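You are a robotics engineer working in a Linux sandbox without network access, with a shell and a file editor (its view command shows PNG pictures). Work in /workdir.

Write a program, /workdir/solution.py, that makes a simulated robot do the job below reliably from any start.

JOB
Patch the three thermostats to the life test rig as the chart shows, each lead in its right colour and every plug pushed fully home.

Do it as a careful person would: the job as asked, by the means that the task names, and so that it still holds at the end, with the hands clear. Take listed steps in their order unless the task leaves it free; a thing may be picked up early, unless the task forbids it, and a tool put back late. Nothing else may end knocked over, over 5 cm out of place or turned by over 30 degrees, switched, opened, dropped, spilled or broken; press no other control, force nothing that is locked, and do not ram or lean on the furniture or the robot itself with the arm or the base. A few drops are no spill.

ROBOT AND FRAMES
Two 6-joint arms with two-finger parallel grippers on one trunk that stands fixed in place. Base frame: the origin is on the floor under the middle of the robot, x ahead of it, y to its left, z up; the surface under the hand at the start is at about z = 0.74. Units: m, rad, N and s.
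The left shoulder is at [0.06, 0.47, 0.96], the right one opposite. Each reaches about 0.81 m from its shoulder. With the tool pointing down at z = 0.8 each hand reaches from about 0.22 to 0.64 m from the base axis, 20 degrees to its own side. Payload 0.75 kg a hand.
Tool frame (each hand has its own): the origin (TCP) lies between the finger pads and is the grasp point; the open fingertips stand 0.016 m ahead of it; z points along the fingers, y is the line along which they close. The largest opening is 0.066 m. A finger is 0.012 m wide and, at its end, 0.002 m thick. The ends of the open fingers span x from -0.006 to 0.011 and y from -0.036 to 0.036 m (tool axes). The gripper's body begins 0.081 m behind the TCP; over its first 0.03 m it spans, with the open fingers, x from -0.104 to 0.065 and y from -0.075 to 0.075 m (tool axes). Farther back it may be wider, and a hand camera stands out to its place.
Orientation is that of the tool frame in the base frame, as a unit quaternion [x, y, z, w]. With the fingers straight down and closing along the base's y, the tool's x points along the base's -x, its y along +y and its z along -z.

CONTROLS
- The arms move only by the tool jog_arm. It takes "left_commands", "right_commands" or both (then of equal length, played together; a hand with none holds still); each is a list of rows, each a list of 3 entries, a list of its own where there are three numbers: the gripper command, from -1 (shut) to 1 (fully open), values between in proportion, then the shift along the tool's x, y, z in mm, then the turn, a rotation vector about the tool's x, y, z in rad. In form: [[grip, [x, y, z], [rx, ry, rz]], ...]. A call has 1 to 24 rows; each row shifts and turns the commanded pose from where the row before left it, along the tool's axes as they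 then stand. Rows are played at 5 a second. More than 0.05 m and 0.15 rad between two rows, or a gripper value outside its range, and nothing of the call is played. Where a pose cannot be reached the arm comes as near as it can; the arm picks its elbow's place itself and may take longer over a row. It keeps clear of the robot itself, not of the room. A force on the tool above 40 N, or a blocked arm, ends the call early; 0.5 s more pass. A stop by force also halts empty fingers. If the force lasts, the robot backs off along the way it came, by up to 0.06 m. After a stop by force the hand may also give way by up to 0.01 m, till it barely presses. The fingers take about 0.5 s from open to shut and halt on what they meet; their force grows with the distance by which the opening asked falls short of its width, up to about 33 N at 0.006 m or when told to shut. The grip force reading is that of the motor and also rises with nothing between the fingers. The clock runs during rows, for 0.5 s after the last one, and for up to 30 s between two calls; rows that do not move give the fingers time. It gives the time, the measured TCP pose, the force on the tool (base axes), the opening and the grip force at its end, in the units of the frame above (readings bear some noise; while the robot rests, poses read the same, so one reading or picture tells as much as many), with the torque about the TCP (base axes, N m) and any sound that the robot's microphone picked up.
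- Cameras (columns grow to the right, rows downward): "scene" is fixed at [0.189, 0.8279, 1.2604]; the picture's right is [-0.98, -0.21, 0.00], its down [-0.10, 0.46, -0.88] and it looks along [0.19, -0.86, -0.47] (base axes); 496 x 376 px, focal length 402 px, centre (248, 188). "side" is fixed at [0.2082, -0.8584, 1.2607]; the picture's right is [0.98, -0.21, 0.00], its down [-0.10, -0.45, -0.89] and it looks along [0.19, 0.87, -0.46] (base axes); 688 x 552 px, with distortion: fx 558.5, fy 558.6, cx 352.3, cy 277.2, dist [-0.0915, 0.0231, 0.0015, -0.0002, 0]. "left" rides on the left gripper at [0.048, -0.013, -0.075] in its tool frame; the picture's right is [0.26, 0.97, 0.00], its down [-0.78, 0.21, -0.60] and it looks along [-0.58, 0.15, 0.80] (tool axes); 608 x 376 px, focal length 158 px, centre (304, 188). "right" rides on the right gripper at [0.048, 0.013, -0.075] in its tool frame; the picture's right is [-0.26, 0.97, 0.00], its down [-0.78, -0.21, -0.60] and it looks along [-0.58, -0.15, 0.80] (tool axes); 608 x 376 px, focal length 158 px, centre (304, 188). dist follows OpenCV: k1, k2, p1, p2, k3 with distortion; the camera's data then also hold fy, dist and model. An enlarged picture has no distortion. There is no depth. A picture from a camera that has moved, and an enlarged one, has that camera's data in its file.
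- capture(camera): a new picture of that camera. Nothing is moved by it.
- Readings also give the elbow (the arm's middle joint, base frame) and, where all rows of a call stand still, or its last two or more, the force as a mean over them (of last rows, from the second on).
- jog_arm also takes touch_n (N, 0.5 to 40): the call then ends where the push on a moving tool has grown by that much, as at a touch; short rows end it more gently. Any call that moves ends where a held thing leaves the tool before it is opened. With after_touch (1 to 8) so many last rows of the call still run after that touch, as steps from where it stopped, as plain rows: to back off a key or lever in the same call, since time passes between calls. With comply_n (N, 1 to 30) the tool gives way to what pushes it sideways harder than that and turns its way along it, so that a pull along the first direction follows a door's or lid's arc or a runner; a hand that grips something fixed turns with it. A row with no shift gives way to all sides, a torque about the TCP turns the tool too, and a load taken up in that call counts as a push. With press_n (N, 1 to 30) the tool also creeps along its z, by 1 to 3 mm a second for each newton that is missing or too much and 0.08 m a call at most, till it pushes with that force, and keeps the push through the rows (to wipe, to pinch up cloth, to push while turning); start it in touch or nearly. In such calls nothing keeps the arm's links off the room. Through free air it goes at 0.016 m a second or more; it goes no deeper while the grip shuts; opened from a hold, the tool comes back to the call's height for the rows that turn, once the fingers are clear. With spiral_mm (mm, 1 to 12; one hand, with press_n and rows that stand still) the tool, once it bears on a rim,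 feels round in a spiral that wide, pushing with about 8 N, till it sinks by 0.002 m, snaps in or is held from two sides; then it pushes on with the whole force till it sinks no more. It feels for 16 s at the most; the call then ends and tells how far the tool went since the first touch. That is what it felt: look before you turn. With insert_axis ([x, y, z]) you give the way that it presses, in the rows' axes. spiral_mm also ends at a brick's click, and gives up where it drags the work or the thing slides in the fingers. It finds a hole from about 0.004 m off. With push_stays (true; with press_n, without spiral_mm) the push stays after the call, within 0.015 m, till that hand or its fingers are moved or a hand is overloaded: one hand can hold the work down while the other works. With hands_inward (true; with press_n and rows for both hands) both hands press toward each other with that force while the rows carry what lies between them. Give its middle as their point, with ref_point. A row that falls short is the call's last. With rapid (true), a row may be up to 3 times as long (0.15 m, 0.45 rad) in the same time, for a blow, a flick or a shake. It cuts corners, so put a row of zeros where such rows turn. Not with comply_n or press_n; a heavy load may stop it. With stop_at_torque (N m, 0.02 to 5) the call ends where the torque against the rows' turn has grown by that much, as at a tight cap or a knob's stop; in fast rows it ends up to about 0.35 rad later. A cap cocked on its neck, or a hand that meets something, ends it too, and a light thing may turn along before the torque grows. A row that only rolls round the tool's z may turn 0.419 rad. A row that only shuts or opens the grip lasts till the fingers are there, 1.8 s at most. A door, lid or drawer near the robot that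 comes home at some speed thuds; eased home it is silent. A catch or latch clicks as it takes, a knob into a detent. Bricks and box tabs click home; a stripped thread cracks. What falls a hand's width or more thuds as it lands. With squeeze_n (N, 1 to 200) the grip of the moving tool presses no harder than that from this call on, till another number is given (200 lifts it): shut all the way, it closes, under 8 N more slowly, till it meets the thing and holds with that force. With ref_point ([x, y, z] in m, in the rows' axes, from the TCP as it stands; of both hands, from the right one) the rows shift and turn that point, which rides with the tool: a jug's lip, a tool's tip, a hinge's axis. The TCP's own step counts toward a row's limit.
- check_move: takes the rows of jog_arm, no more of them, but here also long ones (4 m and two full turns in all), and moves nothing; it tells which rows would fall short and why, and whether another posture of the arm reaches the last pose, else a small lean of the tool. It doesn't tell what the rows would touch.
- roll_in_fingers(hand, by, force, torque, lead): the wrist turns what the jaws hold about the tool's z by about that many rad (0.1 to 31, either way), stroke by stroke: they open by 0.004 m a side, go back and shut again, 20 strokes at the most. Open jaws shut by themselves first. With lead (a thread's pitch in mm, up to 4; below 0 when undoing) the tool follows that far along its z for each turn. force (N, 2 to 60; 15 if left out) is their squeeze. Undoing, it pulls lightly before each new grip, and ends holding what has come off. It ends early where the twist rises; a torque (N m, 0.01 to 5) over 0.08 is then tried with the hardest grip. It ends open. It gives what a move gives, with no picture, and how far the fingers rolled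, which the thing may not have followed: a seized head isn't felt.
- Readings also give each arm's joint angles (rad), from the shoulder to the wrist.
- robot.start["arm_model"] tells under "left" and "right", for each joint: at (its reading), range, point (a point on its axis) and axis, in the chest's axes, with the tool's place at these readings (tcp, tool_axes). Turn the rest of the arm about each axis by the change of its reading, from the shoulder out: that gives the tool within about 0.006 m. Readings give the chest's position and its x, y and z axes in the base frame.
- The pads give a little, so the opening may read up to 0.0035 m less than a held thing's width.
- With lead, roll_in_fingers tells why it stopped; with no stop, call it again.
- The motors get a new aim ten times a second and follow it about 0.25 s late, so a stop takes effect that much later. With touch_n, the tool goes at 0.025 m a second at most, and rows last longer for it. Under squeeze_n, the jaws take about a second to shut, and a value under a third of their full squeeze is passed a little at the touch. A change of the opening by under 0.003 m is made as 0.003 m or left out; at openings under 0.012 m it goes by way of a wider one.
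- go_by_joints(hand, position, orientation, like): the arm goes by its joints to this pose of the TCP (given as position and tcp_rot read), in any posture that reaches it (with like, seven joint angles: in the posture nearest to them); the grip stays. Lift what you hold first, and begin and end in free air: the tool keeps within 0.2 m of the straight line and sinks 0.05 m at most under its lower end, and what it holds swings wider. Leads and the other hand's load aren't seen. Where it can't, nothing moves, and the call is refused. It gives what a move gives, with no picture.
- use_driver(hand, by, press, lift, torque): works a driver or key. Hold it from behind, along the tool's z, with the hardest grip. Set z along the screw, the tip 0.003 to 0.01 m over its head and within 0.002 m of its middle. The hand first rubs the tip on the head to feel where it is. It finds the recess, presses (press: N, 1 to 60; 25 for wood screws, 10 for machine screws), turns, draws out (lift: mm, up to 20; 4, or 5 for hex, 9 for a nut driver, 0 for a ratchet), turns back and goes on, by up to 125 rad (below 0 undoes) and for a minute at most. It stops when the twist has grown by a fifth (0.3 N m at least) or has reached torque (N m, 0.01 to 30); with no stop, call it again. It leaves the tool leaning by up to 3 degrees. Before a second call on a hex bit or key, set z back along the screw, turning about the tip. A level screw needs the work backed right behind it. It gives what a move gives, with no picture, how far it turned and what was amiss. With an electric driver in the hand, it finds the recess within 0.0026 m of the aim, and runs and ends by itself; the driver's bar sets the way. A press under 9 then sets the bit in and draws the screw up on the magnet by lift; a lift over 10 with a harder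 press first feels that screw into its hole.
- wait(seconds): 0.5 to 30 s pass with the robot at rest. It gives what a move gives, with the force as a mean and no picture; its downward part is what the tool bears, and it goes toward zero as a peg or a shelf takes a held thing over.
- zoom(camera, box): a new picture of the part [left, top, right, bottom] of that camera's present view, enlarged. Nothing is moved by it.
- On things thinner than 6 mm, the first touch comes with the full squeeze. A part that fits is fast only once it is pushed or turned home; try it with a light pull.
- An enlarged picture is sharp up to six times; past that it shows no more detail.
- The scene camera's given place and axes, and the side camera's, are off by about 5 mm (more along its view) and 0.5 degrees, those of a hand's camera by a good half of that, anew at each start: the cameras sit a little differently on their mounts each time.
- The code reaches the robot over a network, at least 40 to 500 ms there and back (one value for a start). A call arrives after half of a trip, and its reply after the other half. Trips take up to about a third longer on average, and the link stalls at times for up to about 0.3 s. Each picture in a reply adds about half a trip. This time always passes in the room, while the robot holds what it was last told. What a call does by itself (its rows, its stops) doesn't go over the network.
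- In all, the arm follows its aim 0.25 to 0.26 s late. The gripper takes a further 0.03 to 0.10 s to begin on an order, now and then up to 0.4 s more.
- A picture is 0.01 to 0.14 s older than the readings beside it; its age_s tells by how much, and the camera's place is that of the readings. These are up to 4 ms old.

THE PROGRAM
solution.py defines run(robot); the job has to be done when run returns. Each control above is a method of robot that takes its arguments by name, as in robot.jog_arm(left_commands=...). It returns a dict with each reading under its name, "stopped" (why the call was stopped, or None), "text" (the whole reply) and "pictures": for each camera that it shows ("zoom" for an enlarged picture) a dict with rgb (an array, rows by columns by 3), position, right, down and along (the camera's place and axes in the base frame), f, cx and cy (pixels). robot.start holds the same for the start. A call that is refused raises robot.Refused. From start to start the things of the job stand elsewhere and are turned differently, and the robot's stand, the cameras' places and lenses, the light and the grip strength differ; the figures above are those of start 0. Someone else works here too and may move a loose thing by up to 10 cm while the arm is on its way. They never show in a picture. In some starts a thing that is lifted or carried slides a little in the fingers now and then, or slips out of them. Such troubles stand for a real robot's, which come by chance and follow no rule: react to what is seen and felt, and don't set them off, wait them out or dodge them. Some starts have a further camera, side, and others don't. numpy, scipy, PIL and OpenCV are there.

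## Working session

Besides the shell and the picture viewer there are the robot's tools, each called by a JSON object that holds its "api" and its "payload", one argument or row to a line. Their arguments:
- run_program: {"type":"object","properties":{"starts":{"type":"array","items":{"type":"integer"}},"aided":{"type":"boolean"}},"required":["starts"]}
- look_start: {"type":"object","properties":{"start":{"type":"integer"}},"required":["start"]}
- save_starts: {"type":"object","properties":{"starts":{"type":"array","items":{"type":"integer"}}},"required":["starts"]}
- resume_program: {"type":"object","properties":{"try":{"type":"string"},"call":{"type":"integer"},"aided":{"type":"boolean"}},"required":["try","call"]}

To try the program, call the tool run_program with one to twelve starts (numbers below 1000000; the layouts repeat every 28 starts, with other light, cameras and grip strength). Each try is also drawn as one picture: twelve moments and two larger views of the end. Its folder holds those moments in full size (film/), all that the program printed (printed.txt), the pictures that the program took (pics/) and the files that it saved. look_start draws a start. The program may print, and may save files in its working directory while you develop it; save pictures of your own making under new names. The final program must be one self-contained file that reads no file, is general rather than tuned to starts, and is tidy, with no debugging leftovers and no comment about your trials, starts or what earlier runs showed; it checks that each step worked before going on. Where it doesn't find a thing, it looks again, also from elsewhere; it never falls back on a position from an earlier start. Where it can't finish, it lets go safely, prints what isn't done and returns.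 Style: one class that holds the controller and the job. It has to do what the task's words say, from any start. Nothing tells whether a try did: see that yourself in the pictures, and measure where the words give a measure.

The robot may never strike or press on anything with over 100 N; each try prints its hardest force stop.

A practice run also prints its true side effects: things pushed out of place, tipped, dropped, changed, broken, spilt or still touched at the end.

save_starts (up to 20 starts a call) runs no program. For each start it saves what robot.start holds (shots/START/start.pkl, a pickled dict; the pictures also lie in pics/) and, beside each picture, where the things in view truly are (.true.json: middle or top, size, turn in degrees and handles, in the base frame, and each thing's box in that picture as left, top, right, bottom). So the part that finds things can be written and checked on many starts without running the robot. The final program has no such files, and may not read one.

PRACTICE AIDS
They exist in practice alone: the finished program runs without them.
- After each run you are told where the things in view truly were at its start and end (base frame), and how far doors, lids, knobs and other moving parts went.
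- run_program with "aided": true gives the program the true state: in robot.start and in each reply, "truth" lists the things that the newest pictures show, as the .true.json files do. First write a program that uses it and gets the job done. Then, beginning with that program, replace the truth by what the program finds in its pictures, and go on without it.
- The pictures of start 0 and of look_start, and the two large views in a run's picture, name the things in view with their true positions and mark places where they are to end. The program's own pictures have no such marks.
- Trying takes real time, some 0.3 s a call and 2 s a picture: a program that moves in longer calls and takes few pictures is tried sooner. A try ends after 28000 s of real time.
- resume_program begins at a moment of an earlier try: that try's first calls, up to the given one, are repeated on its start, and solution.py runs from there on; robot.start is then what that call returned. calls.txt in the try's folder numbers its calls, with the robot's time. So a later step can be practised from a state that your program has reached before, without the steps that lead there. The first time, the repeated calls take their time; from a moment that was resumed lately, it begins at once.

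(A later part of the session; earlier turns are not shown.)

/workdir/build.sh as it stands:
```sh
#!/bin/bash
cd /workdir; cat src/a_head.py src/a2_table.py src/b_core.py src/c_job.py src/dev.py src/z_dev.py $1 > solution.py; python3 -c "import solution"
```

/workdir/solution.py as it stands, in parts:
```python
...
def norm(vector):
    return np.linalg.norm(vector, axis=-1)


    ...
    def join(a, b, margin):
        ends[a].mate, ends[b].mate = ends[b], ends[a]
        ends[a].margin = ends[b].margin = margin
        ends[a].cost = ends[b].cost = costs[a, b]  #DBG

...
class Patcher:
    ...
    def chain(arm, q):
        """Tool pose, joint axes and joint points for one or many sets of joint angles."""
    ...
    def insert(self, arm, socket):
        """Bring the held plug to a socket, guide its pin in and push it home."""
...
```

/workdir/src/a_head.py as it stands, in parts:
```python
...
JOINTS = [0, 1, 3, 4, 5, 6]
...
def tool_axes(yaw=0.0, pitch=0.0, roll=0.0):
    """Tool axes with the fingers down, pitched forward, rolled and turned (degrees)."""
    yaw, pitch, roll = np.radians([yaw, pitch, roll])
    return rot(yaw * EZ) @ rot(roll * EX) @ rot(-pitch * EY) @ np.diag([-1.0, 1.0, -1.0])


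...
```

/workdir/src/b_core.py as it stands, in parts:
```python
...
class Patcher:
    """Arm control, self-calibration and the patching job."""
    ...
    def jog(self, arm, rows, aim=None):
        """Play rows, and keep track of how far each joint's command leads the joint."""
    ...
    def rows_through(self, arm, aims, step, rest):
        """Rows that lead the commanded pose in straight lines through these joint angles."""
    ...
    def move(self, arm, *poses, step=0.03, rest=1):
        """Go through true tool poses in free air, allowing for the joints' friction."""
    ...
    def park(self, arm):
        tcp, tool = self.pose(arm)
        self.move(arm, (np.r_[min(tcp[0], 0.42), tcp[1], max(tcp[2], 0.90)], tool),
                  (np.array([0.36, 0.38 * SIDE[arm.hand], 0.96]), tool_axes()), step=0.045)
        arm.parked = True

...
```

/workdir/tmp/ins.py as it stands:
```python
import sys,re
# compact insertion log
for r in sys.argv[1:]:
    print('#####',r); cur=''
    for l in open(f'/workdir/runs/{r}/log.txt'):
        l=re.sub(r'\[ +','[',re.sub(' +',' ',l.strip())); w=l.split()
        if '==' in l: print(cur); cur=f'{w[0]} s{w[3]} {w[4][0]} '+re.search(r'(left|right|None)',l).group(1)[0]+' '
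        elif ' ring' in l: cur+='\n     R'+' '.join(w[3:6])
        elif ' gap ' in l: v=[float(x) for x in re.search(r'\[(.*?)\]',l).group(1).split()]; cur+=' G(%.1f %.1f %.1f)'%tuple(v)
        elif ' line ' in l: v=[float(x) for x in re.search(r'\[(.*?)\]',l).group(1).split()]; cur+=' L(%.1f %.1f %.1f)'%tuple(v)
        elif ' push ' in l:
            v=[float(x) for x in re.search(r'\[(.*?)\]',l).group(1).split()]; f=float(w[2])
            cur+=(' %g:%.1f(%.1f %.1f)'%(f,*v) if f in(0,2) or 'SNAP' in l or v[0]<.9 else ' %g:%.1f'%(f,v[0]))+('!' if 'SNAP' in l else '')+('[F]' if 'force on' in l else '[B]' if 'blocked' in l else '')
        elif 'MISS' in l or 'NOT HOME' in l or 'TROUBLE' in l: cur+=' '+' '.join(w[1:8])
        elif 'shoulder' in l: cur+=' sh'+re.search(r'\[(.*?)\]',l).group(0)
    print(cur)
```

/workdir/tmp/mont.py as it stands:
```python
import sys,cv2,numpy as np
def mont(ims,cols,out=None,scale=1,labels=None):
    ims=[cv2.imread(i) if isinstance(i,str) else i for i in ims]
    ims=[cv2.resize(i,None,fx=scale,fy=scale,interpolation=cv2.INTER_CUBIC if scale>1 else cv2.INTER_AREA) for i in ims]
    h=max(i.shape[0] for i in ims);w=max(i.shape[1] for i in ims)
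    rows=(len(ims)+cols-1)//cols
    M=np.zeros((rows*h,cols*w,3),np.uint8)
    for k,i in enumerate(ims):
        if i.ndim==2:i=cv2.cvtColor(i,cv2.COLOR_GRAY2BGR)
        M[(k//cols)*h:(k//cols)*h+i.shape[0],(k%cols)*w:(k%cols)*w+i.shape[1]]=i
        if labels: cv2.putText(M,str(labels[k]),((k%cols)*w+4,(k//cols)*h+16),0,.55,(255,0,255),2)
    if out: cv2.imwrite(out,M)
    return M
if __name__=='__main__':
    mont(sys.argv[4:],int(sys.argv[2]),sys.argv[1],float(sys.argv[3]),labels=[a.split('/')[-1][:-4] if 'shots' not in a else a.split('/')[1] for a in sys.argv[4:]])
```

```bash
cd /workdir; python3 tmp/ins.py 016_start2 016_start17 | cut -c1-620 | head -50
```

```text
##### 016_start2

43 s8 b r 
     R0.73 -0.00] 0.49 L(-3.9 -1.6 -0.2) L(-2.7 1.4 -1.0) L(-2.5 1.1 -1.1) L(-4.2 -2.5 -0.8) L(-3.3 0.3 -0.6) L(-2.5 0.1 -0.4) L(-2.2 0.1 1.7) 0:0.7(2.6 2.4) 0:0.7(6.1 3.3) MISS L(-4.1 1.3 0.9) L(-1.1 1.4 1.2) L(-3.5 1.1 0.8) L(-1.9 0.5 0.3) 0:2.0(0.0 -0.4) 0:2.0(0.2 -0.9) MISS L(-3.2 -0.3 -0.0) 0:1.9(0.1 0.8) 0:4.4(-0.2 1.1) 2:6.0(0.2 -0.6) 2:9.2(-0.1 -0.6) 5:11.0 10:12.7 10:13.0 14:15.8(0.1 -0.3)! 14:16.8
95 s10 b r 
     R0.31 -0.02] 0.50 L(-5.0 0.1 1.3) L(-2.6 0.2 -0.5) L(-2.9 0.8 -0.1) L(-3.2 -0.4 -0.2) 0:1.0(-0.5 -0.0) 0:2.0(-0.5 0.8) MISS L(-2.7 -0.5 -1.2) L(-2.4 1.1 1.9) L(-2.1 1.5 1.8) L(-0.9 2.7 0.8) L(-3.2 -0.9 -1.4) L(-3.7 -0.6 1.3) L(-2.1 1.3 1.1) 0:1.5(-0.7 0.4) 0:1.8(-0.3 0.0) MISS L(-4.8 0.1 1.1) L(-2.4 2.0 0.9) L(-2.1 0.3 0.8) L(-2.2 0.9 0.5) L(-4.5 -2.0 -1.1) L(-0.9 3.0 1.8) L(-3.1 0.3 1.4) 0:1.4(0.6 0.1) 0:1.8(0.3 0.3) MISS
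     R0.27 -0.08] 0.47 L(-5.5 0.7 2.1) L(-3.5 0.3 0.0) 0:1.9(0.4 0.1) 0:1.9(0.4 -0.1) MISS L(-0.9 -2.1 -1.5) L(-4.0 0.3 0.5) L(-3.7 0.5 0.2) L(-1.0 0.3 0.3) L(-3.5 -0.9 0.1) L(-2.8 0.2 -0.1) 0:1.4(0.1 0.2) 0:1.8(-0.2 -1.0) MISS L(-4.6 1.9 -1.8) L(-4.7 -0.9 -1.6) L(-2.8 0.5 1.2) L(-2.5 0.9 1.2) L(-1.6 -0.1 1.2) L(-2.2 0.3 1.0) L(-5.2 -1.1 -1.6) 0:2.0(0.6 -0.3) 0:3.8(0.8 -0.5) 2:5.8(0.2 -0.0) 2:8.4(0.0 -0.1) 5:11.7 10:15.2(-0.0 0.1)! 10:16.2
179 s11 y r 
     R0.43 -0.11] 0.54 L(-5.7 0.4 1.0) L(-2.2 -0.5 -0.3) 0:2.0(0.5 0.1) 0:4.0(0.2 -0.2) 2:6.0(0.1 -0.5) 2:6.4(0.1 -0.6) 5:10.5 10:12.2 10:12.4 14:13.5 18:15.2 18:16.2(0.3 -0.1)! 18:17.2
218 s7 y l  TROUBLE the plug does not sit well
241 s7 y r 
     R0.36 -0.22] 0.49 L(-4.7 0.7 2.7) L(-2.4 0.3 0.1) 0:3.3(0.2 1.5) 0:3.6(0.2 1.4) 2:6.1(0.7 1.0) 2:9.8(0.2 1.1) 10:11.8 10:12.2 14:13.2 18:15.0[B] 18:16.4(-0.3 1.7)![B] 18:16.5[B]
281 s6 r l  TROUBLE another cable lies on the plug
306 s6 r l 
     R0.23 -0.01] 0.64 L(-3.9 -0.7 1.6) L(-2.4 0.0 0.2) 0:1.9(0.0 -0.2) 0:3.5(-0.3 -0.4) 2:4.4(-0.2 -0.9) 2:4.5(-0.2 -0.8) 5:6.0 8:10.2 10:11.2 14:12.2 18:16.9(0.6 0.2)! 18:17.0
345 s9 r r 
     R0.47 0.25] 0.58 L(-4.4 2.0 1.0) L(-3.6 0.9 1.0) L(-0.6 0.9 -0.7) L(-2.2 1.4 1.2) L(-1.9 1.7 1.2) L(-1.8 0.8 1.1) L(-3.0 -0.1 -0.5) 0:0.8(1.8 3.9) 0:0.8(1.4 3.9) MISS L(-1.1 2.7 1.5) L(-3.4 -1.2 -0.2) L(-1.8 0.9 -0.5) L(-2.4 1.1 1.1) L(-2.8 0.6 1.5) L(-1.8 -0.1 2.2) L(-1.3 2.5 2.0) 0:1.8(0.1 0.4) 0:3.7(-0.0 -0.5) 2:8.0(0.3 0.3) 2:10.2(0.3 -0.1) 10:11.7 10:12.2 14:12.8 18:13.6 22:14.5[B] 26:16.9(-0.1 0.4)![B] 26:17.3[B]
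##### 016_start17

43 s11 y l 
     R0.37 -0.48] 0.68 L(-2.9 0.5 2.2) L(-2.4 -0.1 -0.3) 0:1.0(-1.2 0.7) 0:1.0(-2.6 1.6) MISS L(-2.3 -1.2 -1.7) L(-4.5 -0.1 -1.0) L(-3.9 0.3 -0.8) L(-2.1 -0.0 0.8) L(-2.4 -0.2 1.2) L(-3.0 -0.3 1.1) L(-2.1 -0.0 1.0) 0:1.1(-3.1 2.7) 0:1.1(-4.6 3.7) MISS L(-5.2 -1.7 1.4) L(-3.6 -0.7 1.3) L(-2.9 0.3 -0.1) 0:1.1(0.1 0.4) 0:2.4(0.5 0.7) 2:2.4(0.3 -0.3) 2:2.3(0.1 -0.3) 5:2.4 8:2.6 MISS
     R0.16 0.20] 0.62 L(-3.9 0.2 5.1) L(-3.2 -1.0 0.1) L(-1.5 -1.6 -0.3) L(-3.7 1.5 -0.3) L(-4.0 0.3 -1.0) L(-0.8 -1.5 0.8) L(-2.3 0.1 0.8) 0:2.1(1.3 0.5) 0:2.4(1.5 0.2) MISS L(-4.0 -2.4 -1.3) L(-2.5 -2.4 2.0) L(-0.8 -1.0 1.6) L(-3.6 0.1 -0.6) L(-2.6 -0.6 2.2) L(-2.5 -0.7 2.2) L(-0.8 -2.1 0.7) 0:2.4(0.0 -1.0) 0:2.1(0.3 -1.3) MISS L(-5.3 2.8 -1.2) L(-1.6 -0.7 1.7) L(-1.0 -1.1 1.5) L(-3.4 -1.0 0.4) L(-2.5 0.2 -0.2) 0:2.1(1.5 -1.0) 0:2.9(1.4 -0.8) 2:3.0(-0.5 -1.1) 2:3.0(-0.6 -1.2) 5:3.1 8:3.2 MISS
     R-0.06 -0.20] 0.60 L(-2.1 1.9 1.5) L(-2.0 0.1 0.3) 0:0.6(-1.8 1.0) 0:0.7(-2.9 0.8) MISS L(-3.4 -3.2 1.1) L(-3.3 -1.7 1.1) L(-2.1 0.2 -0.8) L(-2.1 -0.1 2.1) L(-1.6 -0.6 1.9) L(-2.4 -1.2 -0.6) L(-2.9 0.3 1.0) 0:2.0(0.1 1.5) 0:2.2(-0.4 1.5) MISS L(-2.8 -0.7 0.3) L(-4.0 1.1 0.1) L(-1.8 0.4 -0.1) 0:1.2(-0.0 0.6) 0:1.4(-0.0 0.2) MISS
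     R0.09 -0.03] 0.86 L(-3.6 0.8 5.8) L(-1.7 -2.8 0.6) L(-1.6 0.2 -0.3) 0:0.2(1.3 -1.9) 0:0.7(1.7 -2.3) MISS L(-3.7 -0.6 -5.3) L(-3.2 -0.8 0.5) L(-2.8 0.3 1.6) L(-2.4 -1.4 0.5) L(-2.8 -0.8 -0.7) L(-4.1 2.2 -2.5) L(-2.9 0.7 -2.5) 0:0.7(1.0 -3.4) 0:0.8(0.4 -2.9) MISS L(-7.6 4.9 -0.7) L(-2.0 0.5 0.2) 0:0.8(1.6 0.1) 0:1.0(1.5 0.2) MISS TROUBLE the pin does not find the
180 s11 y l 
     R0.39 -0.43] 0.62 L(-2.1 1.9 0.8) L(-4.2 -2.0 0.3) L(-1.6 -0.5 -0.0) 0:1.2(-0.2 0.9) 0:1.2(-0.3 0.8) MISS L(-2.3 0.5 -1.6) L(-4.0 0.5 -0.6) L(-3.8 -0.3 -0.0) 0:1.7(-0.0 0.9) 0:1.6(-0.0 0.8) MISS L(-2.0 0.1 1.3) L(-1.9 0.1 1.1) L(-4.0 -1.4 -0.8) L(-2.6 -0.6 1.1) L(-2.1 -1.0 1.2) L(-2.6 -0.0 1.4) L(-2.7 0.7 0.4) 0:1.1(-0.9 1.2) 0:0.9(-3.0 2.8) MISS
     R-0.02 0.08] 0.60 L(-4.0 0.9 4.3) L(-2.9 0.1 -0.4) L(-2.6 -0.1 -0.3) 0:2.2(0.3 1.0) 0:2.5(0.7 0.7) 2:3.1(0.7 -0.1) 2:3.1(0.6 -0.1) 5:6.1 8:9.7 10:10.8 14:12.0[B] 18:12.4[B] 22:12.7[B] 26:12.6[B] 30:12.6[B] NOT HOME
248 s7 y l 
     R0.29 -0.37] 0.71 L(-3.2 0.5 0.7) L(-2.3 -0.2 0.1) 0:1.2(-1.0 0.1) 0:1.3(-0.9 0.1) MISS L(-3.3 -1.4 -1.7) L(-2.9 -0.2 -0.3) 0:0.8(-0.9 0.5) 0:0.9(-0.9 0.5) MISS L(-2.4 -1.8 3.8) L(-1.7 -3.2 2.9) L(-2.5 0.5 -0.4) L(-2.2 0.8 0.9) L(-2.7 -1.9 0.9) L(-3.9 0.2 1.0) L(-1.5 -0.9 0.7) 0:0.5(1.1 0.5) 0:1.5(0.5 1.2) MISS
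     R0.03 0.03] 0.54 L(-3.9 1.0 2.4) L(-2.6 0.7 0.4) L(-2.1 -1.3 0.5) L(-2.4 -0.1 0.6) L(-2.8 -0.4 0.4) L(-2.8 -0.4 0.2) 0:1.2(-0.0 -0.1) 0:1.3(0.1 0.0) MISS L(-4.2 -2.0 -1.7) L(-5.0 1.5 -1.6) L(-3.3 0.9 -0.1) L(-2.4 -0.6 1.1) L(-2.5 -0.8 0.2) L(-3.6 1.0 -0.3) L(-3.0 -1.0 0.0) 0:2.0(-0.5 0.2) 0:3.5(-0.5 0.3) 2:5.1(0.4 0.6) 2:5.5(0.5 0.5) 5:10.4 10:12.0 10:12.2 14:14.7 14:16.4(1.2 1.0)! 14:16.4
323 s6 r l 
     R0.26 -0.20] 0.72 L(-4.0 0.1 1.5) L(-3.0 0.1 -0.4) 0:1.2(0.2 -0.2) 0:1.5(0.3 0.3) MISS L(-3.0 -1.1 -1.6) L(-3.5 1.4 -1.7) L(-4.5 0.4 0.3) L(-2.4 -1.6 0.4) L(-2.6 0.5 0.1) 0:1.2(0.3 0.2) 0:1.7(0.3 -0.2) MISS L(-3.9 2.2 1.1) L(-3.6 0.2 1.5) L(-1.4 -2.2 1.0) L(-3.1 0.1 -0.2) 0:0.1(0.7 -0.6) 0:-0.0(-0.3 -0.2) MISS
     R0.06 -0.00] 0.65 L(-4.7 0.9 1.1) L(-3.1 -0.5 0.6) L(-2.1 -0.0 0.1) 0:2.1(0.6 -0.1) 0:3.0(0.6 0.4) 2:5.7(0.2 0.4) 2:7.4(0.3 0.4) 5:10.6 10:12.5 10:12.7 14:13.0 18:15.6(1.2 0.7)! 18:16.4
385 s9 r r 
     R L(-4.0 0.7 1.9) L(-3.0 0.6 -0.6) L(-2.6 0.8 -0.6) L(-3.5 -0.6 0.2) L(-1.2 2.3 0.7) L(-1.8 -0.1 0.3) 0:2.2(-0.2 0.9) 0:2.7(0.2 0.8) 2:5.9(0.8 0.7) 2:6.8(0.7 0.5) 5:10.4 10:11.6 14:12.0 18:12.3[B] 22:15.8(0.4 0.9)![B] 22:17.3[B]
429 s8 b r 
     R0.26 -0.02] 0.53 L(-4.9 0.6 1.1) L(-2.5 1.0 -0.4) L(-1.2 2.4 2.9) L(-1.0 2.2 1.0) L(-3.6 -1.7 -0.6) L(-1.5 1.7 0.4) L(-1.6 0.8 0.4) 0:1.2(-0.2 1.2) 0:1.2(-0.1 1.2) MISS L(-6.4 -0.2 -0.5) L(-0.6 2.0 2.7) L(-1.4 2.7 1.7) L(-3.6 0.4 0.1) 0:1.3(-1.1 0.0) 0:1.6(-0.7 -0.0) MISS L(-5.6 -0.4 1.0) L(-2.8 -0.2 1.0) L(-3.0 0.6 0.8) L(-2.9 0.6 0.7) L(-3.0 0.3 -0.5) L(-3.3 -0.1 -0.7) L(-3.7 -0.8 -1.2) 0:0.9(-2.7 -1.9) 0:0.8(-5.7 -5.6) MISS
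     R0.01 0.19] 0.50 L(-4.2 0.5 2.5) L(-3.0 0.5 -0.4) L(-2.1 0.3 -0.7) L(-3.1 -0.6 -0.5) L(-1.1 2.9 2.5) L(-2.1 0.9 0.4) L(-3.8 -1.3 0.1) 0:1.5(-0.2 0.4) 0:1.9(-0.5 0.1) MISS L(-3.4 -0.4 -0.8) L(-3.0 1.2 2.0) L(-1.7 1.8 2.1) L(-3.1 -1.3 -2.4) L(-3.4 0.1 0.7) L(-3.1 0.2 0.9) L(-2.7 1.1 1.6) 0:1.0(0.8 3.0) 0:1.1(0.9 3.1) MISS L(-2.9 3.8 1.6) L(-2.5 0.4 1.4) L(-2.5 0.3 0.5) L(-4.3 -0.7 -0.1) L(-3.4 -0.6 -0.9) L(-1.0 1.3 1.4) L(-1.3 1.5 0.9) 0:1.0(-2.2 0.7) 0:1.0(-2.0 0.8) MISS
     R-0.04 0.04] 0.47 L(-4.1 0.2 0.2) 0:1.0(3.9 2.2) 0:1.0(5.8 2.9) MISS L(-5.4 0.2 2.7) L(-1.3 1.7 2.9) L(-4.3 -1.0 -2.3) L(-2.8 -1.0 -0.5) L(-2.5 -1.0 -0.5) L(-2.8 0.1 0.2) 0:0.8(5.1 4.4) 0:1.0(6.1 4.8) MISS L(-2.2 4.4 0.1) L(-3.8 -1.4 -0.1) L(-3.5 -0.1 0.1) 0:1.3(0.5 1.4) 0:1.4(0.6 1.4) MISS
     R0.12 -0.34] 0.44 L(-3.0 -0.3 4.1) L(-2.6 -0.0 -0.0) 0:0.9(3.6 1.2) 0:0.6(4.7 1.6) MISS L(-3.9 0.8 -2.7) L(-4.6 -1.2 -0.7) L(-3.0 0.6 0.2) L(-1.1 -0.8 -0.1) L(-3.9 -1.8 -0.8) L(-3.4 -1.4 -0.6) L(-3.0 1.5 0.1) 0:0.8(1.1 1.0) 0:0.8(1.9 1.2) MISS L(-3.9 2.6 -1.5) L(-3.7 -1.0 -1.1) L(-3.1 0.2 0.7) L(-2.6 0.6 0.7) L(-1.8 0.1 0.7) L(-2.8 0.1 0.6) L(-2.8 0.1 0.5) 0:0.8(2.9 2.7) 0:0.8(5.7 3.4) MISS TROUBLE the pin does not find the
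572 s8 b r 
     R0.35 0.12] 0.50 L(-5.2 0.8 0.4) L(-0.9 0.2 0.1) L(-3.3 -1.4 -0.5) L(-0.7 1.6 2.8) L(-0.8 3.5 2.9) L(-3.3 -1.5 -1.4) L(-3.0 -0.5 0.3) 0:1.7(-0.0 0.7) 0:1.7(-0.0 0.7) MISS L(-5.0 1.6 -1.4) L(-2.8 -0.3 -1.3) L(-2.7 -0.5 -1.4) L(-4.8 -1.9 -1.0) L(-3.3 0.1 -1.1) L(-3.1 0.3 -1.6) L(-3.6 -2.2 -1.4) 0:1.7(-0.8 -0.6) 0:1.6(-0.8 -0.5) MISS L(-6.0 1.5 1.4) L(-2.2 0.7 2.1) L(-1.9 0.5 0.4) 0:0.8(-1.3 -0.6) 0:2.8(-0.3 0.4) 2:5.8(0.1 -1.1) 2:6.2(0.5 -1.3) 5:7.1 8:11.3 10:11.8 14:12.2 18:13.1[B] 22:16.3(-0.2 -0.6)![B] 22:17.2[B]
632 s10 b r 
     R L(-4.8 -0.6 0.6) L(-2.7 1.7 0.5) L(-1.7 0.8 0.0) L(-4.5 -0.7 0.1) L(-2.2 1.3 -0.1) L(-2.6 -1.9 -0.6) L(-2.7 1.0 0.8) 0:1.1(0.6 0.8) 0:1.9(0.4 0.3) MISS L(-4.2 -0.1 -1.7) L(-3.4 0.5 0.5) L(-3.0 -0.1 0.6) L(-2.0 2.1 0.9) L(-3.0 -1.3 -0.6) L(-2.3 1.8 2.1) L(-1.4 1.9 1.9) 0:0.8(-1.0 -0.0) 0:0.8(-0.8 0.1) MISS L(-5.3 -0.7 -0.5) L(-3.1 -0.4 -0.1) 0:1.5(1.5 1.3) 0:1.5(1.5 1.2) MISS
     R L(-3.7 -0.5 1.4) L(-2.1 1.2 -0.1) L(-2.4 -0.2 -0.1) 0:2.1(-0.1 0.8) 0:3.8(0.4 0.9) 2:5.3(0.9 0.8) 2:5.5(1.1 0.7) 5:8.6 8:10.6 10:10.9 14:12.2 18:12.7 22:13.0[B] 26:16.2(0.4 0.7)![F] 26:16.8[B]
```

```bash
cd /workdir; cat > tmp/x.py <<'E'
def run(robot):
    P = Patcher(robot); arm = P.arms['left']; out = []
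    P.park(P.arms['right'])
    tool = tool_axes(0, 22, -28)
    P.move(arm, (np.array([.44, .02, .85]), tool)); P.move(arm, (np.array([.47, .02, .85]), tool), step=.008, rest=2)
    cmd = arm.q + arm.lead
    def go(j, d, rest=2):
        nonlocal cmd
        cmd = cmd + d * np.eye(6)[j]
        r = P.jog(arm, P.rows_through(arm, [cmd], .004, rest=rest), cmd)
        out.append((j, d, cmd.copy(), arm.q.copy(), np.array(r['left_joint angles'])[JOINTS], r['t']))
    go(0, 0); go(0, 0)
    for j in (4, 3, 5, 2, 1, 0):
        s = (.003, .003, .002, .003, .003, .004)[j]; n = (7, 10, 8, 5, 5, 5)[j]
        for d in [s] * n + [-s] * (n + 2): go(j, d)
        if j > 2:
            for d in (.012, -.012, .012, -.006): go(j, d)
    pickle.dump(out, open('steps.pkl', 'wb'))
E
./build.sh tmp/x.py
```

```text
(no output)
```

{"api": "run_program", "payload": {
  "starts": [17]
}}

```text
start 17: the program ran to its end; ended at 142 s after 109 calls; force stops 0; side effects: none; picture: runs/017_start17/film.png
truly, at the start (base frame, m): red test lead middle [0.362, 0.418, 0.743]; red test plug middle [0.456, 0.384, 0.746], turned -120.0 degrees; red test plug middle [0.437, 0.351, 0.746], turned -120.0 degrees; blue test lead middle [0.27, 0.239, 0.743]; blue test plug middle [0.366, 0.269, 0.746], turned -83.0 degrees; blue test plug middle [0.37, 0.231, 0.746], turned -83.0 degrees; yellow test lead middle [0.298, 0.133, 0.744]; yellow test plug middle [0.388, 0.18, 0.746], turned -70.0 degrees; yellow test plug middle [0.396, 0.147, 0.746], turned -73.0 degrees; red test lead middle [0.317, -0.013, 0.743]; red test plug middle [0.415, 0.01, 0.746], turned -88.0 degrees; red test plug middle [0.416, -0.028, 0.746], turned -88.0 degrees; blue test lead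 middle [0.304, -0.119, 0.743]; blue test plug middle [0.391, -0.067, 0.746], turned -70.0 degrees; blue test plug middle [0.404, -0.103, 0.746], turned -70.0 degrees; yellow test lead middle [0.352, 0.089, 0.743]
truly, at the end (base frame, m): red test lead middle [0.362, 0.418, 0.743]; red test plug middle [0.456, 0.384, 0.746], turned -120.0 degrees; red test plug middle [0.437, 0.351, 0.746], turned -120.0 degrees; blue test lead middle [0.27, 0.239, 0.743]; blue test plug middle [0.366, 0.269, 0.746], turned -83.0 degrees; blue test plug middle [0.37, 0.231, 0.746], turned -83.0 degrees; yellow test lead middle [0.298, 0.133, 0.744]; yellow test plug middle [0.388, 0.18, 0.746], turned -70.0 degrees; yellow test plug middle [0.396, 0.147, 0.746], turned -73.0 degrees; red test lead middle [0.317, -0.013, 0.743]; red test plug middle [0.415, 0.01, 0.746], turned -88.0 degrees; red test plug middle [0.416, -0.028, 0.746], turned -88.0 degrees; blue test lead middle [0.304, -0.119, 0.743]; blue test plug middle [0.391, -0.067, 0.746], turned -70.0 degrees; blue test plug middle [0.404, -0.103, 0.746], turned -70.0 degrees; yellow test lead middle [0.352, 0.089, 0.743]
```

```bash
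cd /workdir; python3 - <<'E'
import pickle,numpy as np,glob
np.set_printoptions(precision=1,suppress=True,linewidth=200,floatmode='fixed')
o=pickle.load(open(sorted(glob.glob('runs/*_start17/steps.pkl'))[-1],'rb'))
print(o[0][3]*1e3,(o[0][2]-o[0][3])*1e3)
for a,b in zip(o,o[1:]):
    dq=(b[3]-a[3])*1e3; j=b[0]; oth=np.delete(dq,j)
    print('j%d %+.0f: %+.1f lead %+.1f'%(j,b[1]*1e3,dq[j],(b[2]-b[3])[j]*1e3), dq if abs(oth).max()>.35 else '',end=' |\n' if abs(oth).max()>.35 else ' | ')
E
```

```text
[ 822.3  666.9 1399.2   50.5  461.5  881.8] [-5.2  9.9 -2.6  1.7 -1.2 -3.2]
j0 +0: +0.2 lead -5.4 [ 0.2 -0.1  0.0  2.6 -1.4 -1.8] |
j4 +3: +0.2 lead +2.9 [-0.1  0.2 -0.4  0.2  0.2 -0.3] |
j4 +3: -3.1 lead +9.0 [-0.1  1.0 -1.3 -0.1 -3.1  0.0] |
j4 +3: +7.2 lead +4.9 [-0.2  0.5 -1.7  0.6  7.2 -0.5] |
j4 +3: +0.2 lead +7.7 [-0.1  0.2 -0.4  0.2  0.2 -0.3] |
j4 +3: +1.7 lead +9.0 [-0.5 -0.1  1.7  1.0  1.7 -1.3] |
j4 -3: +1.8 lead +4.2 [ 0.5  0.2 -0.6 -3.5  1.8  3.2] |
j4 -3: +5.1 lead -3.9 [-0.8  0.7 -1.8  4.2  5.1 -3.8] |
j4 -3: -8.0 lead +1.1 [-0.6  0.8 -2.9  2.7 -8.0 -2.7] |
j4 -3: -0.0 lead -1.9 [-0.1  0.4 -0.3  0.2 -0.0 -0.3] |
j4 -3: +2.4 lead -7.3 [ 0.2  0.4 -1.5 -3.2  2.4  2.7] |
j4 -3: -11.3 lead +1.0 [ -0.6  -0.4   1.1  -1.6 -11.3  -1.6] |
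j4 -3: -0.4 lead -1.6 [-0.1 -0.1  0.5  0.2 -0.4 -0.3] |
j4 +12: +4.1 lead +6.3 [ 0.9  0.4  0.2 -3.8  4.1  3.7] |
j4 -12: -0.3 lead -5.4 [-0.9  0.1  0.2 -1.5 -0.3  4.4] |
j4 +12: +3.6 lead +2.9 [ 0.4  0.1 -0.4  2.4  3.6 -5.6] |
j4 -6: -0.4 lead -2.7 [ 0.0  0.7 -1.7 -6.0 -0.4  8.8] |
j3 +3: -2.0 lead +12.1 [ 0.3  0.1  0.8 -2.0 -4.3  3.9] |
j3 +3: +16.7 lead -1.5 [ -1.0   0.5  -1.6  16.7   4.8 -13.4] |
j3 +3: +0.2 lead +1.3 [-0.1  0.2 -0.4  0.2  0.2 -0.3] |
j3 +3: +5.5 lead -1.2 [-0.6 -0.0  0.5  5.5 -4.7  1.4] |
j3 +3: -5.6 lead +7.4 [ 1.0 -0.1  0.3 -5.6  1.2  7.4] |
j3 -3: +0.2 lead +4.2 [-0.1 -0.1  0.5  0.2 -0.4 -0.3] |
j3 -3: +0.0 lead +1.2  | j3 -3: +0.2 lead -2.0 [-0.1  0.2 -0.4  0.2  0.2 -0.3] |
j3 -3: -6.6 lead +1.6 [-0.0 -0.1  0.6 -6.6 -4.8  0.7] |
j3 -3: +0.1 lead -1.5 [ 0.0 -0.1  1.0  0.1 -0.8 -0.1] |
j3 -3: -7.5 lead +3.1 [-0.4  1.0 -1.4 -7.5  0.7 -1.0] |
j3 -3: -9.2 lead +9.3 [ 0.2 -0.2  0.5 -9.2  1.9  7.0] |
j3 +12: +26.9 lead -5.6 [ -0.4  -0.2   0.6  26.9  -1.1 -14.5] |
j3 -12: -15.5 lead -2.1 [ -0.4   0.1   0.0 -15.5   0.5  -1.2] |
j3 +12: -10.7 lead +20.7 [  0.7   0.1  -0.1 -10.7   1.4  19.4] |
j3 -6: -1.5 lead +16.1 [ 0.3  0.5 -1.4 -1.5  3.6  3.6] |
j5 +4: +0.3 lead -16.2 [ 0.1  0.2 -0.4 -0.2  0.2  0.3] |
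j5 +4: +0.0 lead -12.2  | j5 +4: -1.5 lead -6.7 [ 0.2  0.6 -1.4 10.5 -1.0 -1.5] |
j5 +4: -0.1 lead -2.6 [ 0.0 -0.1  1.0  0.1 -0.8 -0.1] |
j5 +4: -1.3 lead +2.7 [-1.4 -0.4  1.6  5.5  1.4 -1.3] |
j5 -4: +0.9 lead -2.3 [ 0.0 -0.2  0.6  1.5 -1.8  0.9] |
j5 -4: -0.3 lead -5.9 [-0.1 -0.1  0.5  0.2 -0.4 -0.3] |
j5 -4: -4.8 lead -5.1 [ 0.5  0.7 -2.4 -4.0  6.6 -4.8] |
j5 -4: +0.0 lead -9.1  | j5 -4: -9.9 lead -3.2 [-0.4 -0.1  1.1 -4.2 -9.3 -9.9] |
j5 -4: -0.6 lead -6.6 [-0.3 -0.3  0.9  0.4 -0.6 -0.6] |
j5 -4: -0.0 lead -10.6  | j5 +12: +9.0 lead -7.7 [ 0.0  0.1  0.2 -3.6  5.7  9.0] |
j5 -12: -15.8 lead -3.9 [  0.2   0.6  -2.2  12.9   2.8 -15.8] |
j5 +12: +17.2 lead -9.1 [  0.5  -0.1   0.9 -13.9  -2.0  17.2] |
j5 -6: -16.1 lead +1.0 [  0.0   0.5  -1.7  13.1   2.4 -16.1] |
j2 +2: +1.3 lead +9.1 [-0.1 -0.1  1.3  0.0 -4.4 -0.1] |
j2 +2: -0.4 lead +11.5  | j2 +2: +9.0 lead +4.5 [-0.7 -1.4  9.0  6.0 -8.9 -7.7] |
j2 +2: -1.7 lead +8.2 [ 0.3  0.5 -1.7 -6.0 10.6  5.0] |
j2 +2: +2.0 lead +8.2 [ 0.3 -0.4  2.0 -3.3 -3.4  2.8] |
j2 +2: +0.9 lead +9.3 [ 0.0 -0.1  0.9  0.1 -0.8 -0.1] |
j2 +2: +3.4 lead +7.9 [ 0.0  1.4  3.4  0.5 -4.8 -0.5] |
j2 +2: +0.9 lead +8.9 [ 0.0 -0.1  0.9  0.1 -0.8 -0.1] |
j2 -2: +0.9 lead +6.0 [ 0.0 -0.1  0.9  0.1 -0.8 -0.1] |
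j2 -2: +0.6 lead +3.4 [-0.4  0.1  0.6  0.6 -0.6 -0.9] |
j2 -2: -0.3 lead +1.7 [ 0.5  0.1 -0.3 -3.7  2.2  3.3] |
j2 -2: -0.0 lead -0.2 [-0.6 -0.3 -0.0  2.6  6.4 -4.7] |
j2 -2: -1.8 lead -0.4 [-0.3 -1.1 -1.8  1.9  4.2  0.4] |
j2 -2: -3.9 lead +1.5 [ 0.9  1.6 -3.9  0.0 -2.4  3.0] |
j2 -2: +1.0 lead -1.5 [  0.4  -0.9   1.0 -11.6  -2.6   7.1] |
j2 -2: -0.5 lead -3.0 [-0.1  0.0 -0.5  0.1  0.4 -0.2] |
j2 -2: -3.3 lead -1.7 [-0.2  0.3 -3.3 -0.0  3.0 -0.1] |
j2 -2: -1.5 lead -2.2 [-1.6  0.5 -1.5 12.5 -2.5 -8.9] |
j1 +3: +0.5 lead +3.2 [ 0.9  0.5 -1.9 -5.9  0.1  7.5] |
j1 +3: +0.5 lead +5.7 [-0.3  0.5 -0.7  4.7 -1.2 -6.0] |
j1 +3: +0.2 lead +8.4 [ 0.3  0.2 -0.1 -2.0 -3.4  3.9] |
j1 +3: -0.5 lead +12.0 [ 0.4 -0.5  3.2 -4.7  0.7  1.7] |
j1 +3: +2.1 lead +12.9 [-0.3  2.1 -0.2  0.6 -1.9 -0.8] |
j1 +3: +4.8 lead +11.1 [-0.2  4.8 -2.3 -3.7  3.6  0.5] |
j1 +3: +1.4 lead +12.7 [ 0.6  1.4  0.9 -3.7 -3.6  3.3] |
j1 +3: +2.8 lead +12.9 [-0.4  2.8  0.5  0.8 -3.2 -1.1] |
j1 +3: +5.5 lead +10.4 [ 0.5  5.5 -2.2  1.1 11.4 -0.4] |
j1 +3: +2.1 lead +11.3 [ 0.2  2.1  2.0  0.2 -4.2 -0.1] |
j1 -3: +0.3 lead +8.0 [ 0.3  0.3 -0.6 -1.4  3.0  3.5] |
j1 -3: +0.0 lead +5.0 [-0.5  0.0 -8.6  3.1  9.9 -2.5] |
j1 -3: +1.1 lead +0.9 [ -0.7   1.1  -1.2   7.4 -13.4  -4.3] |
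j1 -3: +0.0 lead -2.2 [-0.2  0.0 -0.3  0.5  3.6 -0.6] |
j1 -3: -0.3 lead -4.8 [ 0.1 -0.3  0.2  0.1  2.8  0.0] |
j1 -3: -0.2 lead -7.6 [ 0.2 -0.2  0.1 -8.4  0.4  0.2] |
j1 -3: +0.0 lead -10.6 [ 0.3  0.0 -0.7  1.4 -2.2  5.4] |
j1 -3: -0.8 lead -12.8 [ 0.2 -0.8  1.8  1.4 -2.4  1.1] |
j1 -3: -0.4 lead -15.5 [ 0.6 -0.4 -0.3 -3.7  2.1  3.5] |
j1 -3: -1.3 lead -17.2 [-0.5 -1.3  0.6  1.9  0.7 -4.0] |
j1 -3: -0.7 lead -19.4 [-0.2 -0.7 -0.4 -1.5  2.5 -1.1] |
j1 -3: -3.0 lead -19.4 [ 0.5 -3.0 -0.9  5.0 -1.0  1.0] |
j0 +3: -0.5 lead +1.7 [-0.5 -1.2  0.3  2.1 -0.5 -0.1] |
j0 +3: -0.0 lead +4.7 [-0.0 -0.9  1.3  1.1 -3.1 -3.0] |
j0 +3: +4.7 lead +3.0 [ 4.7  0.1 -0.4 -5.1 -1.7  2.3] |
j0 +3: +3.4 lead +2.6 [ 3.4 -0.7  0.3 -4.5  0.3  6.8] |
j0 +3: +1.5 lead +4.1 [ 1.5 -0.5  0.4  8.6  1.8 -7.1] |
j0 +3: +5.3 lead +1.8 [ 5.3 -0.5  0.2 -6.3 -4.5  3.8] |
j0 +3: +0.7 lead +4.1 [ 0.7 -0.2  0.5  8.1 -1.9 -5.5] |
j0 -3: -0.3 lead +1.4 [ -0.3   0.1  -1.0   7.7   2.3 -12.3] |
j0 -3: +1.2 lead -2.8 [ 1.2 -1.0  0.4 -0.2  0.6 -0.7] |
j0 -3: -0.6 lead -5.2 [ -0.6  -0.8   1.8 -14.0   4.0  10.0] |
j0 -3: -1.6 lead -6.5 [-1.6  0.0 -1.7  3.8  3.0 -2.3] |
j0 -3: -2.6 lead -7.0 [-2.6 -1.5  1.8 -6.1 -6.1  6.2] |
j0 -3: -2.9 lead -7.1 [-2.9  0.2 -0.4  1.1  0.3  0.5] |
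j0 -3: -4.3 lead -5.8 [-4.3 -1.0  0.9  4.4 -1.3 -1.3] |
j0 -3: -4.1 lead -4.7 [-4.1  0.7 -2.6  5.6  3.3 -4.0] |
j0 -3: -3.3 lead -4.3 [-3.3 -1.7  2.2  2.6 -1.6 -7.4] |
```

```bash
cd /workdir; python3 - <<'E'
import pickle,numpy as np,glob
np.set_printoptions(precision=1,suppress=True,linewidth=200,floatmode='fixed')
o=pickle.load(open(sorted(glob.glob('runs/*_start17/steps.pkl'))[-1],'rb'))
c0=o[1][2]; r0=o[1][4]
for b in o[1:36]+o[52:66]:
    print('j%d %+3.0f cmd'%(b[0],b[1]*1e3),np.round((b[2]-c0)*1e3).astype(int),'raw',np.round((b[4]-r0)*1e3).astype(int),'q-raw',(b[3]-b[4])*1e3)
d=np.array([b[3]-b[4] for b in o])*1e3; print(d.mean(0),d.std(0))
E
```

```text
j0  +0 cmd [0 0 0 0 0 0] raw [0 0 0 0 0 0] q-raw [ 0.5 -0.2  1.2  1.1 -2.8 -1.0]
j4  +3 cmd [0 0 0 0 3 0] raw [0 0 0 0 0 0] q-raw [ 0.4  0.1  0.8  1.3 -2.7 -1.2]
j4  +3 cmd [0 0 0 0 6 0] raw [ 0  1  0  2 -6 -1] q-raw [ 0.3  0.1 -0.4 -0.8  0.3 -0.2]
j4  +3 cmd [0 0 0 0 9 0] raw [ 0  1  0  2  0 -1] q-raw [ 0.1  0.6 -2.1 -0.2  1.4 -0.7]
j4  +3 cmd [ 0  0  0  0 12  0] raw [ 0  1 -2  2  0 -1] q-raw [-0.0  0.8 -0.5 -0.1  1.6 -1.0]
j4  +3 cmd [ 0  0  0  0 15  0] raw [ 0  1 -2  2  5 -1] q-raw [-0.5  0.8  1.2  0.9 -1.7 -2.3]
j4  -3 cmd [ 0  0  0  0 12  0] raw [ 0  1 -2  2  6 -1] q-raw [ 0.0  0.9  0.6 -2.6 -0.9  0.9]
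j4  -3 cmd [0 0 0 0 9 0] raw [ 0  3 -3  2 12 -1] q-raw [-0.8 -0.4 -0.2  1.7 -1.8 -2.9]
j4  -3 cmd [0 0 0 0 6 0] raw [ 0  3 -3  0  1 -1] q-raw [-1.4  0.4 -3.0  6.4  1.2 -5.7]
j4  -3 cmd [0 0 0 0 3 0] raw [ 0  3 -3  0  1 -1] q-raw [-1.6  0.8 -3.4  6.6  1.2 -6.0]
j4  -3 cmd [0 0 0 0 0 0] raw [ 0  3 -5  0  3 -1] q-raw [-1.3  1.2 -2.8  3.3  1.6 -3.2]
j4  -3 cmd [ 0  0  0  0 -3  0] raw [ 0  3 -5 -1 -9 -1] q-raw [-1.9  0.9 -1.7  2.7  2.3 -4.8]
j4  -3 cmd [ 0  0  0  0 -6  0] raw [-2  3 -5 -1 -9 -1] q-raw [-0.1  0.8 -1.2  2.9  1.9 -5.2]
j4 +12 cmd [0 0 0 0 6 0] raw [-2  3 -5 -1 -4 -1] q-raw [ 0.8  1.2 -1.1 -0.8  1.0 -1.5]
j4 -12 cmd [ 0  0  0  0 -6  0] raw [-2  3 -5 -8 -2  6] q-raw [-0.1  1.3 -0.9  4.7 -1.3 -4.0]
j4 +12 cmd [0 0 0 0 6 0] raw [-2  3 -5 -1  1 -3] q-raw [ 0.3  1.4 -1.3  0.1 -0.6 -0.6]
j4  -6 cmd [0 0 0 0 0 0] raw [-2  5 -7 -7 -2  6] q-raw [ 0.3  0.1 -0.9  0.1  2.0 -0.9]
j3  +3 cmd [0 0 0 3 0 0] raw [-2  5 -7 -7 -4  6] q-raw [ 0.6  0.2 -0.1 -1.9 -0.3  3.0]
j3  +3 cmd [0 0 0 6 0 0] raw [-2  5 -7  6 -2 -1] q-raw [-0.3  0.7 -1.6  1.8  2.5 -3.4]
j3  +3 cmd [0 0 0 9 0 0] raw [-2  5 -7  6 -2 -1] q-raw [-0.5  0.9 -2.0  1.9  2.7 -3.6]
j3  +3 cmd [ 0  0  0 12  0  0] raw [-2  5 -7  7 -6  4] q-raw [-1.1  0.9 -1.6  6.4  2.0 -7.2]
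j3  +3 cmd [ 0  0  0 15  0  0] raw [-2  5 -7  7 -4  4] q-raw [-0.1  0.8 -1.3  0.8  1.2  0.1]
j3  -3 cmd [ 0  0  0 12  0  0] raw [-2  5 -7  7 -2  4] q-raw [-0.2  0.7 -0.8  1.0 -1.2 -0.2]
j3  -3 cmd [0 0 0 9 0 0] raw [-2  5 -7  7 -2  4] q-raw [-0.2  0.9 -0.8  1.1 -1.5 -0.2]
j3  -3 cmd [0 0 0 6 0 0] raw [-2  5 -7  7 -2  4] q-raw [-0.3  1.1 -1.2  1.2 -1.3 -0.5]
j3  -3 cmd [0 0 0 3 0 0] raw [-2  5 -7  2 -7  4] q-raw [-0.4  1.0 -0.6 -0.4 -1.1  0.3]
j3  -3 cmd [0 0 0 0 0 0] raw [-2  5 -7  2 -7  4] q-raw [-0.4  0.9  0.4 -0.3 -2.0  0.2]
j3  -3 cmd [ 0  0  0 -3  0  0] raw [-2  7 -7 -8 -7  7] q-raw [-0.8 -0.1 -1.0  2.1 -1.3 -3.8]
j3  -3 cmd [ 0  0  0 -6  0  0] raw [ -2   7  -7 -15  -6  11] q-raw [-0.7 -0.3 -0.5 -0.1 -0.4 -0.8]
j3 +12 cmd [0 0 0 6 0 0] raw [-2  7 -7  9 -7 -3] q-raw [-1.0 -0.5  0.1  2.8 -0.5 -1.2]
j3 -12 cmd [ 0  0  0 -6  0  0] raw [-2  7 -7 -8 -7  0] q-raw [-1.5 -0.4  0.1  4.3 -0.0 -5.5]
j3 +12 cmd [0 0 0 6 0 0] raw [ -2   7  -7 -14  -6  14] q-raw [-0.7 -0.3  0.0 -0.5  0.3 -0.1]
j3  -6 cmd [0 0 0 0 0 0] raw [ -2   7  -7 -14  -4  14] q-raw [-0.4  0.2 -1.4 -1.9  1.9  3.5]
j5  +4 cmd [0 0 0 0 0 4] raw [ -2   7  -7 -14  -4  14] q-raw [-0.3  0.4 -1.8 -2.1  2.1  3.8]
j5  +4 cmd [0 0 0 0 0 8] raw [ -2   7  -7 -14  -4  14] q-raw [-0.3  0.4 -1.8 -2.1  2.1  3.8]
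j2  +2 cmd [ 0  0  6  0  0 -2] raw [ -3   8   0   4 -11  -8] q-raw [-0.8 -0.3  0.1  4.8 -1.6 -5.4]
j2  +2 cmd [ 0  0  8  0  0 -2] raw [-3  8  0  4 -4 -8] q-raw [-0.5  0.1 -1.6 -1.2  2.0 -0.5]
j2  +2 cmd [ 0  0 10  0  0 -2] raw [-3  8  0  2 -4 -8] q-raw [-0.2 -0.3  0.4 -2.6 -1.4  2.3]
j2  +2 cmd [ 0  0 12  0  0 -2] raw [-3  8  0  2 -4 -8] q-raw [-0.2 -0.4  1.3 -2.5 -2.3  2.2]
j2  +2 cmd [ 0  0 14  0  0 -2] raw [ -3   8   5   2 -11  -8] q-raw [-0.2  1.0 -0.2 -2.0 -0.1  1.7]
j2  +2 cmd [ 0  0 16  0  0 -2] raw [ -3   8   7   2 -13  -8] q-raw [-0.2  0.9 -1.3 -2.0  1.0  1.7]
j2  -2 cmd [ 0  0 14  0  0 -2] raw [ -3   8   7   2 -13  -8] q-raw [-0.2  0.8 -0.4 -1.9  0.2  1.6]
j2  -2 cmd [ 0  0 12  0  0 -2] raw [ -3   8   7   2 -13  -8] q-raw [-0.6  1.0  0.2 -1.3 -0.5  0.6]
j2  -2 cmd [ 0  0 10  0  0 -2] raw [ -3   8   9   0 -11  -8] q-raw [-0.1  1.0 -2.1 -2.9 -0.2  3.9]
j2  -2 cmd [ 0  0  8  0  0 -2] raw [-3  8  7  0 -4 -7] q-raw [-0.7  0.7 -0.2 -0.3 -0.8 -1.7]
j2  -2 cmd [ 0  0  6  0  0 -2] raw [-3  8  3 -1  1 -7] q-raw [-1.1 -0.4  2.0  2.6 -1.6 -1.3]
j2  -2 cmd [ 0  0  4  0  0 -2] raw [-3  8  3  4 -6 -7] q-raw [-0.2  1.1 -1.9 -2.4  3.0  1.7]
j2  -2 cmd [ 0  0  2  0  0 -2] raw [-3  8  3 -5 -7 -3] q-raw [ 0.2  0.3 -0.9 -5.0  1.4  4.8]
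j2  -2 cmd [ 0  0  0  0  0 -2] raw [-3  8  3 -7 -6 -1] q-raw [ 0.1  0.3 -1.4 -2.9  0.8  2.6]
[-0.4  0.6 -1.0  0.4  0.3 -0.7] [0.6 0.6 1.1 2.4 1.5 2.6]
```

```bash
cd /workdir; cat > tmp/blk.py <<'E'
import sys; sys.path.insert(0,'/workdir')
from solution import *
for r in sys.argv[1:]:
    P=pickle.load(open(f'runs/{r}/pushes.pkl','rb')); st=pickle.load(open(f'runs/{r}/cp_survey.pkl','rb'))[1]; K=Patcher.STIFFNESS
    out=[]
    for a,p in zip(P,P[1:]):
        hand,force,q,lead,F,M,off,snap,stp,(tcp,tool,ax,pts)=p
        if force<10: continue
        arm=st['arms'][hand]; sl=np.cross(ax,tcp-pts)[:,0]; L=sl*(force+np.array([6,6,6,0,0,0]))/K
        d=norm(Patcher.chain(arm,q+L)[0]-Patcher.chain(arm,q)[0])
        out.append('%d:%.0fmm/%.0f%s%s'%(force,d*1e3,abs(L[0])*1e3,'B' if stp and 'block' in stp else 'F' if stp else '(%.0f)'%norm(F),'!' if snap else ''))
    print(r,' '.join(out))
E
python3 tmp/blk.py 016_start{2,13,17,26}; grep -h "blocked" runs/016_start17/log.txt | cut -c1-4,95-200 | head -20
```

```text
016_start2 10:60mm/89(12) 10:60mm/89(28) 14:76mm/111(19)! 14:76mm/111(19) 10:47mm/73(19)! 10:47mm/73(21) 10:41mm/66(15) 10:41mm/66(22) 14:52mm/83(20) 18:63mm/99(21) 18:63mm/99(28)! 18:63mm/99(23) 10:65mm/96(20) 10:65mm/96(27) 14:82mm/120(21) 18:99mm/144B 18:99mm/144B! 18:99mm/144B 10:57mm/84(19) 14:73mm/105(21) 18:88mm/126(20)! 18:88mm/126(28) 10:53mm/81(21) 10:53mm/81(32) 14:67mm/101(24) 18:82mm/121(26) 22:95mm/141B 26:110mm/161B! 26:110mm/161B
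016_start13 10:57mm/85(15) 10:57mm/85(11) 14:73mm/106(24) 18:88mm/128F 22:103mm/149B! 22:103mm/149B 10:52mm/80(23) 10:52mm/80(14) 14:66mm/100(22) 18:80mm/120(22)! 18:80mm/120(22) 10:60mm/88(24)! 10:60mm/88(26) 10:47mm/73(26) 10:47mm/73(20) 14:59mm/91(30)! 14:59mm/91(32) 10:41mm/66(16) 10:41mm/66(12)! 10:41mm/66(17) 10:67mm/96(13) 10:67mm/96(19) 14:85mm/119(33) 18:103mm/143B! 18:103mm/143F
016_start17 10:80mm/110(12) 14:101mm/138B 18:121mm/165B 22:141mm/193B 26:161mm/220B 30:181mm/248B 10:54mm/81(13) 10:54mm/81(18) 14:69mm/102(14) 14:69mm/102(18)! 14:69mm/102(31) 10:48mm/74(22) 10:48mm/74(18) 14:61mm/93(22) 18:74mm/111(21)! 18:74mm/111(27) 10:61mm/90(17) 14:77mm/113(16) 18:93mm/135B 22:109mm/158B! 22:109mm/158B 10:69mm/99(21) 14:87mm/123(32) 18:105mm/148B 22:123mm/172B! 22:122mm/172B 10:56mm/84(26) 14:71mm/104(15) 18:86mm/125(23) 22:100mm/146B 26:115mm/167F! 26:115mm/167B
016_start26 10:74mm/101(13) 14:94mm/126(19) 18:113mm/151B 22:132mm/176B! 22:132mm/176B 10:54mm/79(11) 14:69mm/99(15) 18:83mm/118(15)! 18:83mm/118(28) 10:62mm/87(11) 10:62mm/87(16) 14:78mm/109(24)! 14:78mm/109(30) 10:49mm/72(10)! 10:49mm/72(9) 10:43mm/65(14) 14:55mm/81(13) 18:67mm/97(18) 22:78mm/113(22)! 22:78mm/113(20) 10:68mm/94F 10:68mm/94(11) 14:86mm/118(22)! 14:86mm/118(15)
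235 ]  stopped in row 2 (left hand): the arm was blocked; the commanded pose is now the measured 
236 stopped in row 6 (left hand): the arm was blocked; the commanded pose is now the measured 
237  stopped in row 6 (left hand): the arm was blocked; the commanded pose is now the measured 
238 topped in row 6 (left hand): the arm was blocked; the commanded pose is now the measured 
239 stopped in row 6 (left hand): the arm was blocked; the commanded pose is now the measured 
418 topped in row 2 (right hand): the arm was blocked; the commanded pose is now the measured
419 NAP stopped in row 5 (right hand): the arm was blocked; the commanded pose is now the measured
420  stopped in row 5 (right hand): the arm was blocked; the commanded pose is now the measured
621 topped in row 2 (right hand): the arm was blocked; the commanded pose is now the measured
622 NAP stopped in row 6 (right hand): the arm was blocked; the commanded pose is now the measured
623 stopped in row 6 (right hand): the arm was blocked; the commanded pose is now the measured
692 stopped in row 2 (right hand): the arm was blocked; the commanded pose is now the measured
694 stopped in row 5 (right hand): the arm was blocked; the commanded pose is now the measured
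```

```bash
cd /workdir; python3 tmp/mont.py tmp/m.png 2 1.15 runs/013_start8/d957_top.jpg runs/013_start26/d233_top.jpg runs/013_start21/d423_top.jpg runs/013_start13/d478_top.jpg; grep -n "scan" runs/013_start8/log.txt | tail -7 | cut -c1-200; sed -n 126,129p runs/013_start26/log.txt | cut -c1-200
```

```text
599:918 scan y513/201? y484/132? r493/5
625:957 scan y523/354?~ y514/202? y490/139?
628:963 scan y513/200? y486/135?
631:969 scan y510/201? y486/134?
634:975 scan y522/353?~ y513/202? y490/139?
649:1003 scan y512/202? y483/152?
652:1009 scan y511/204? y484/153?
233 checkpoint 233
233 scan b495/278? b513/244? y456/43 y458/5 r482/-44 r479/-81
233 TROUBLE no lead of the right colour is to be seen
239 checkpoint 239
```

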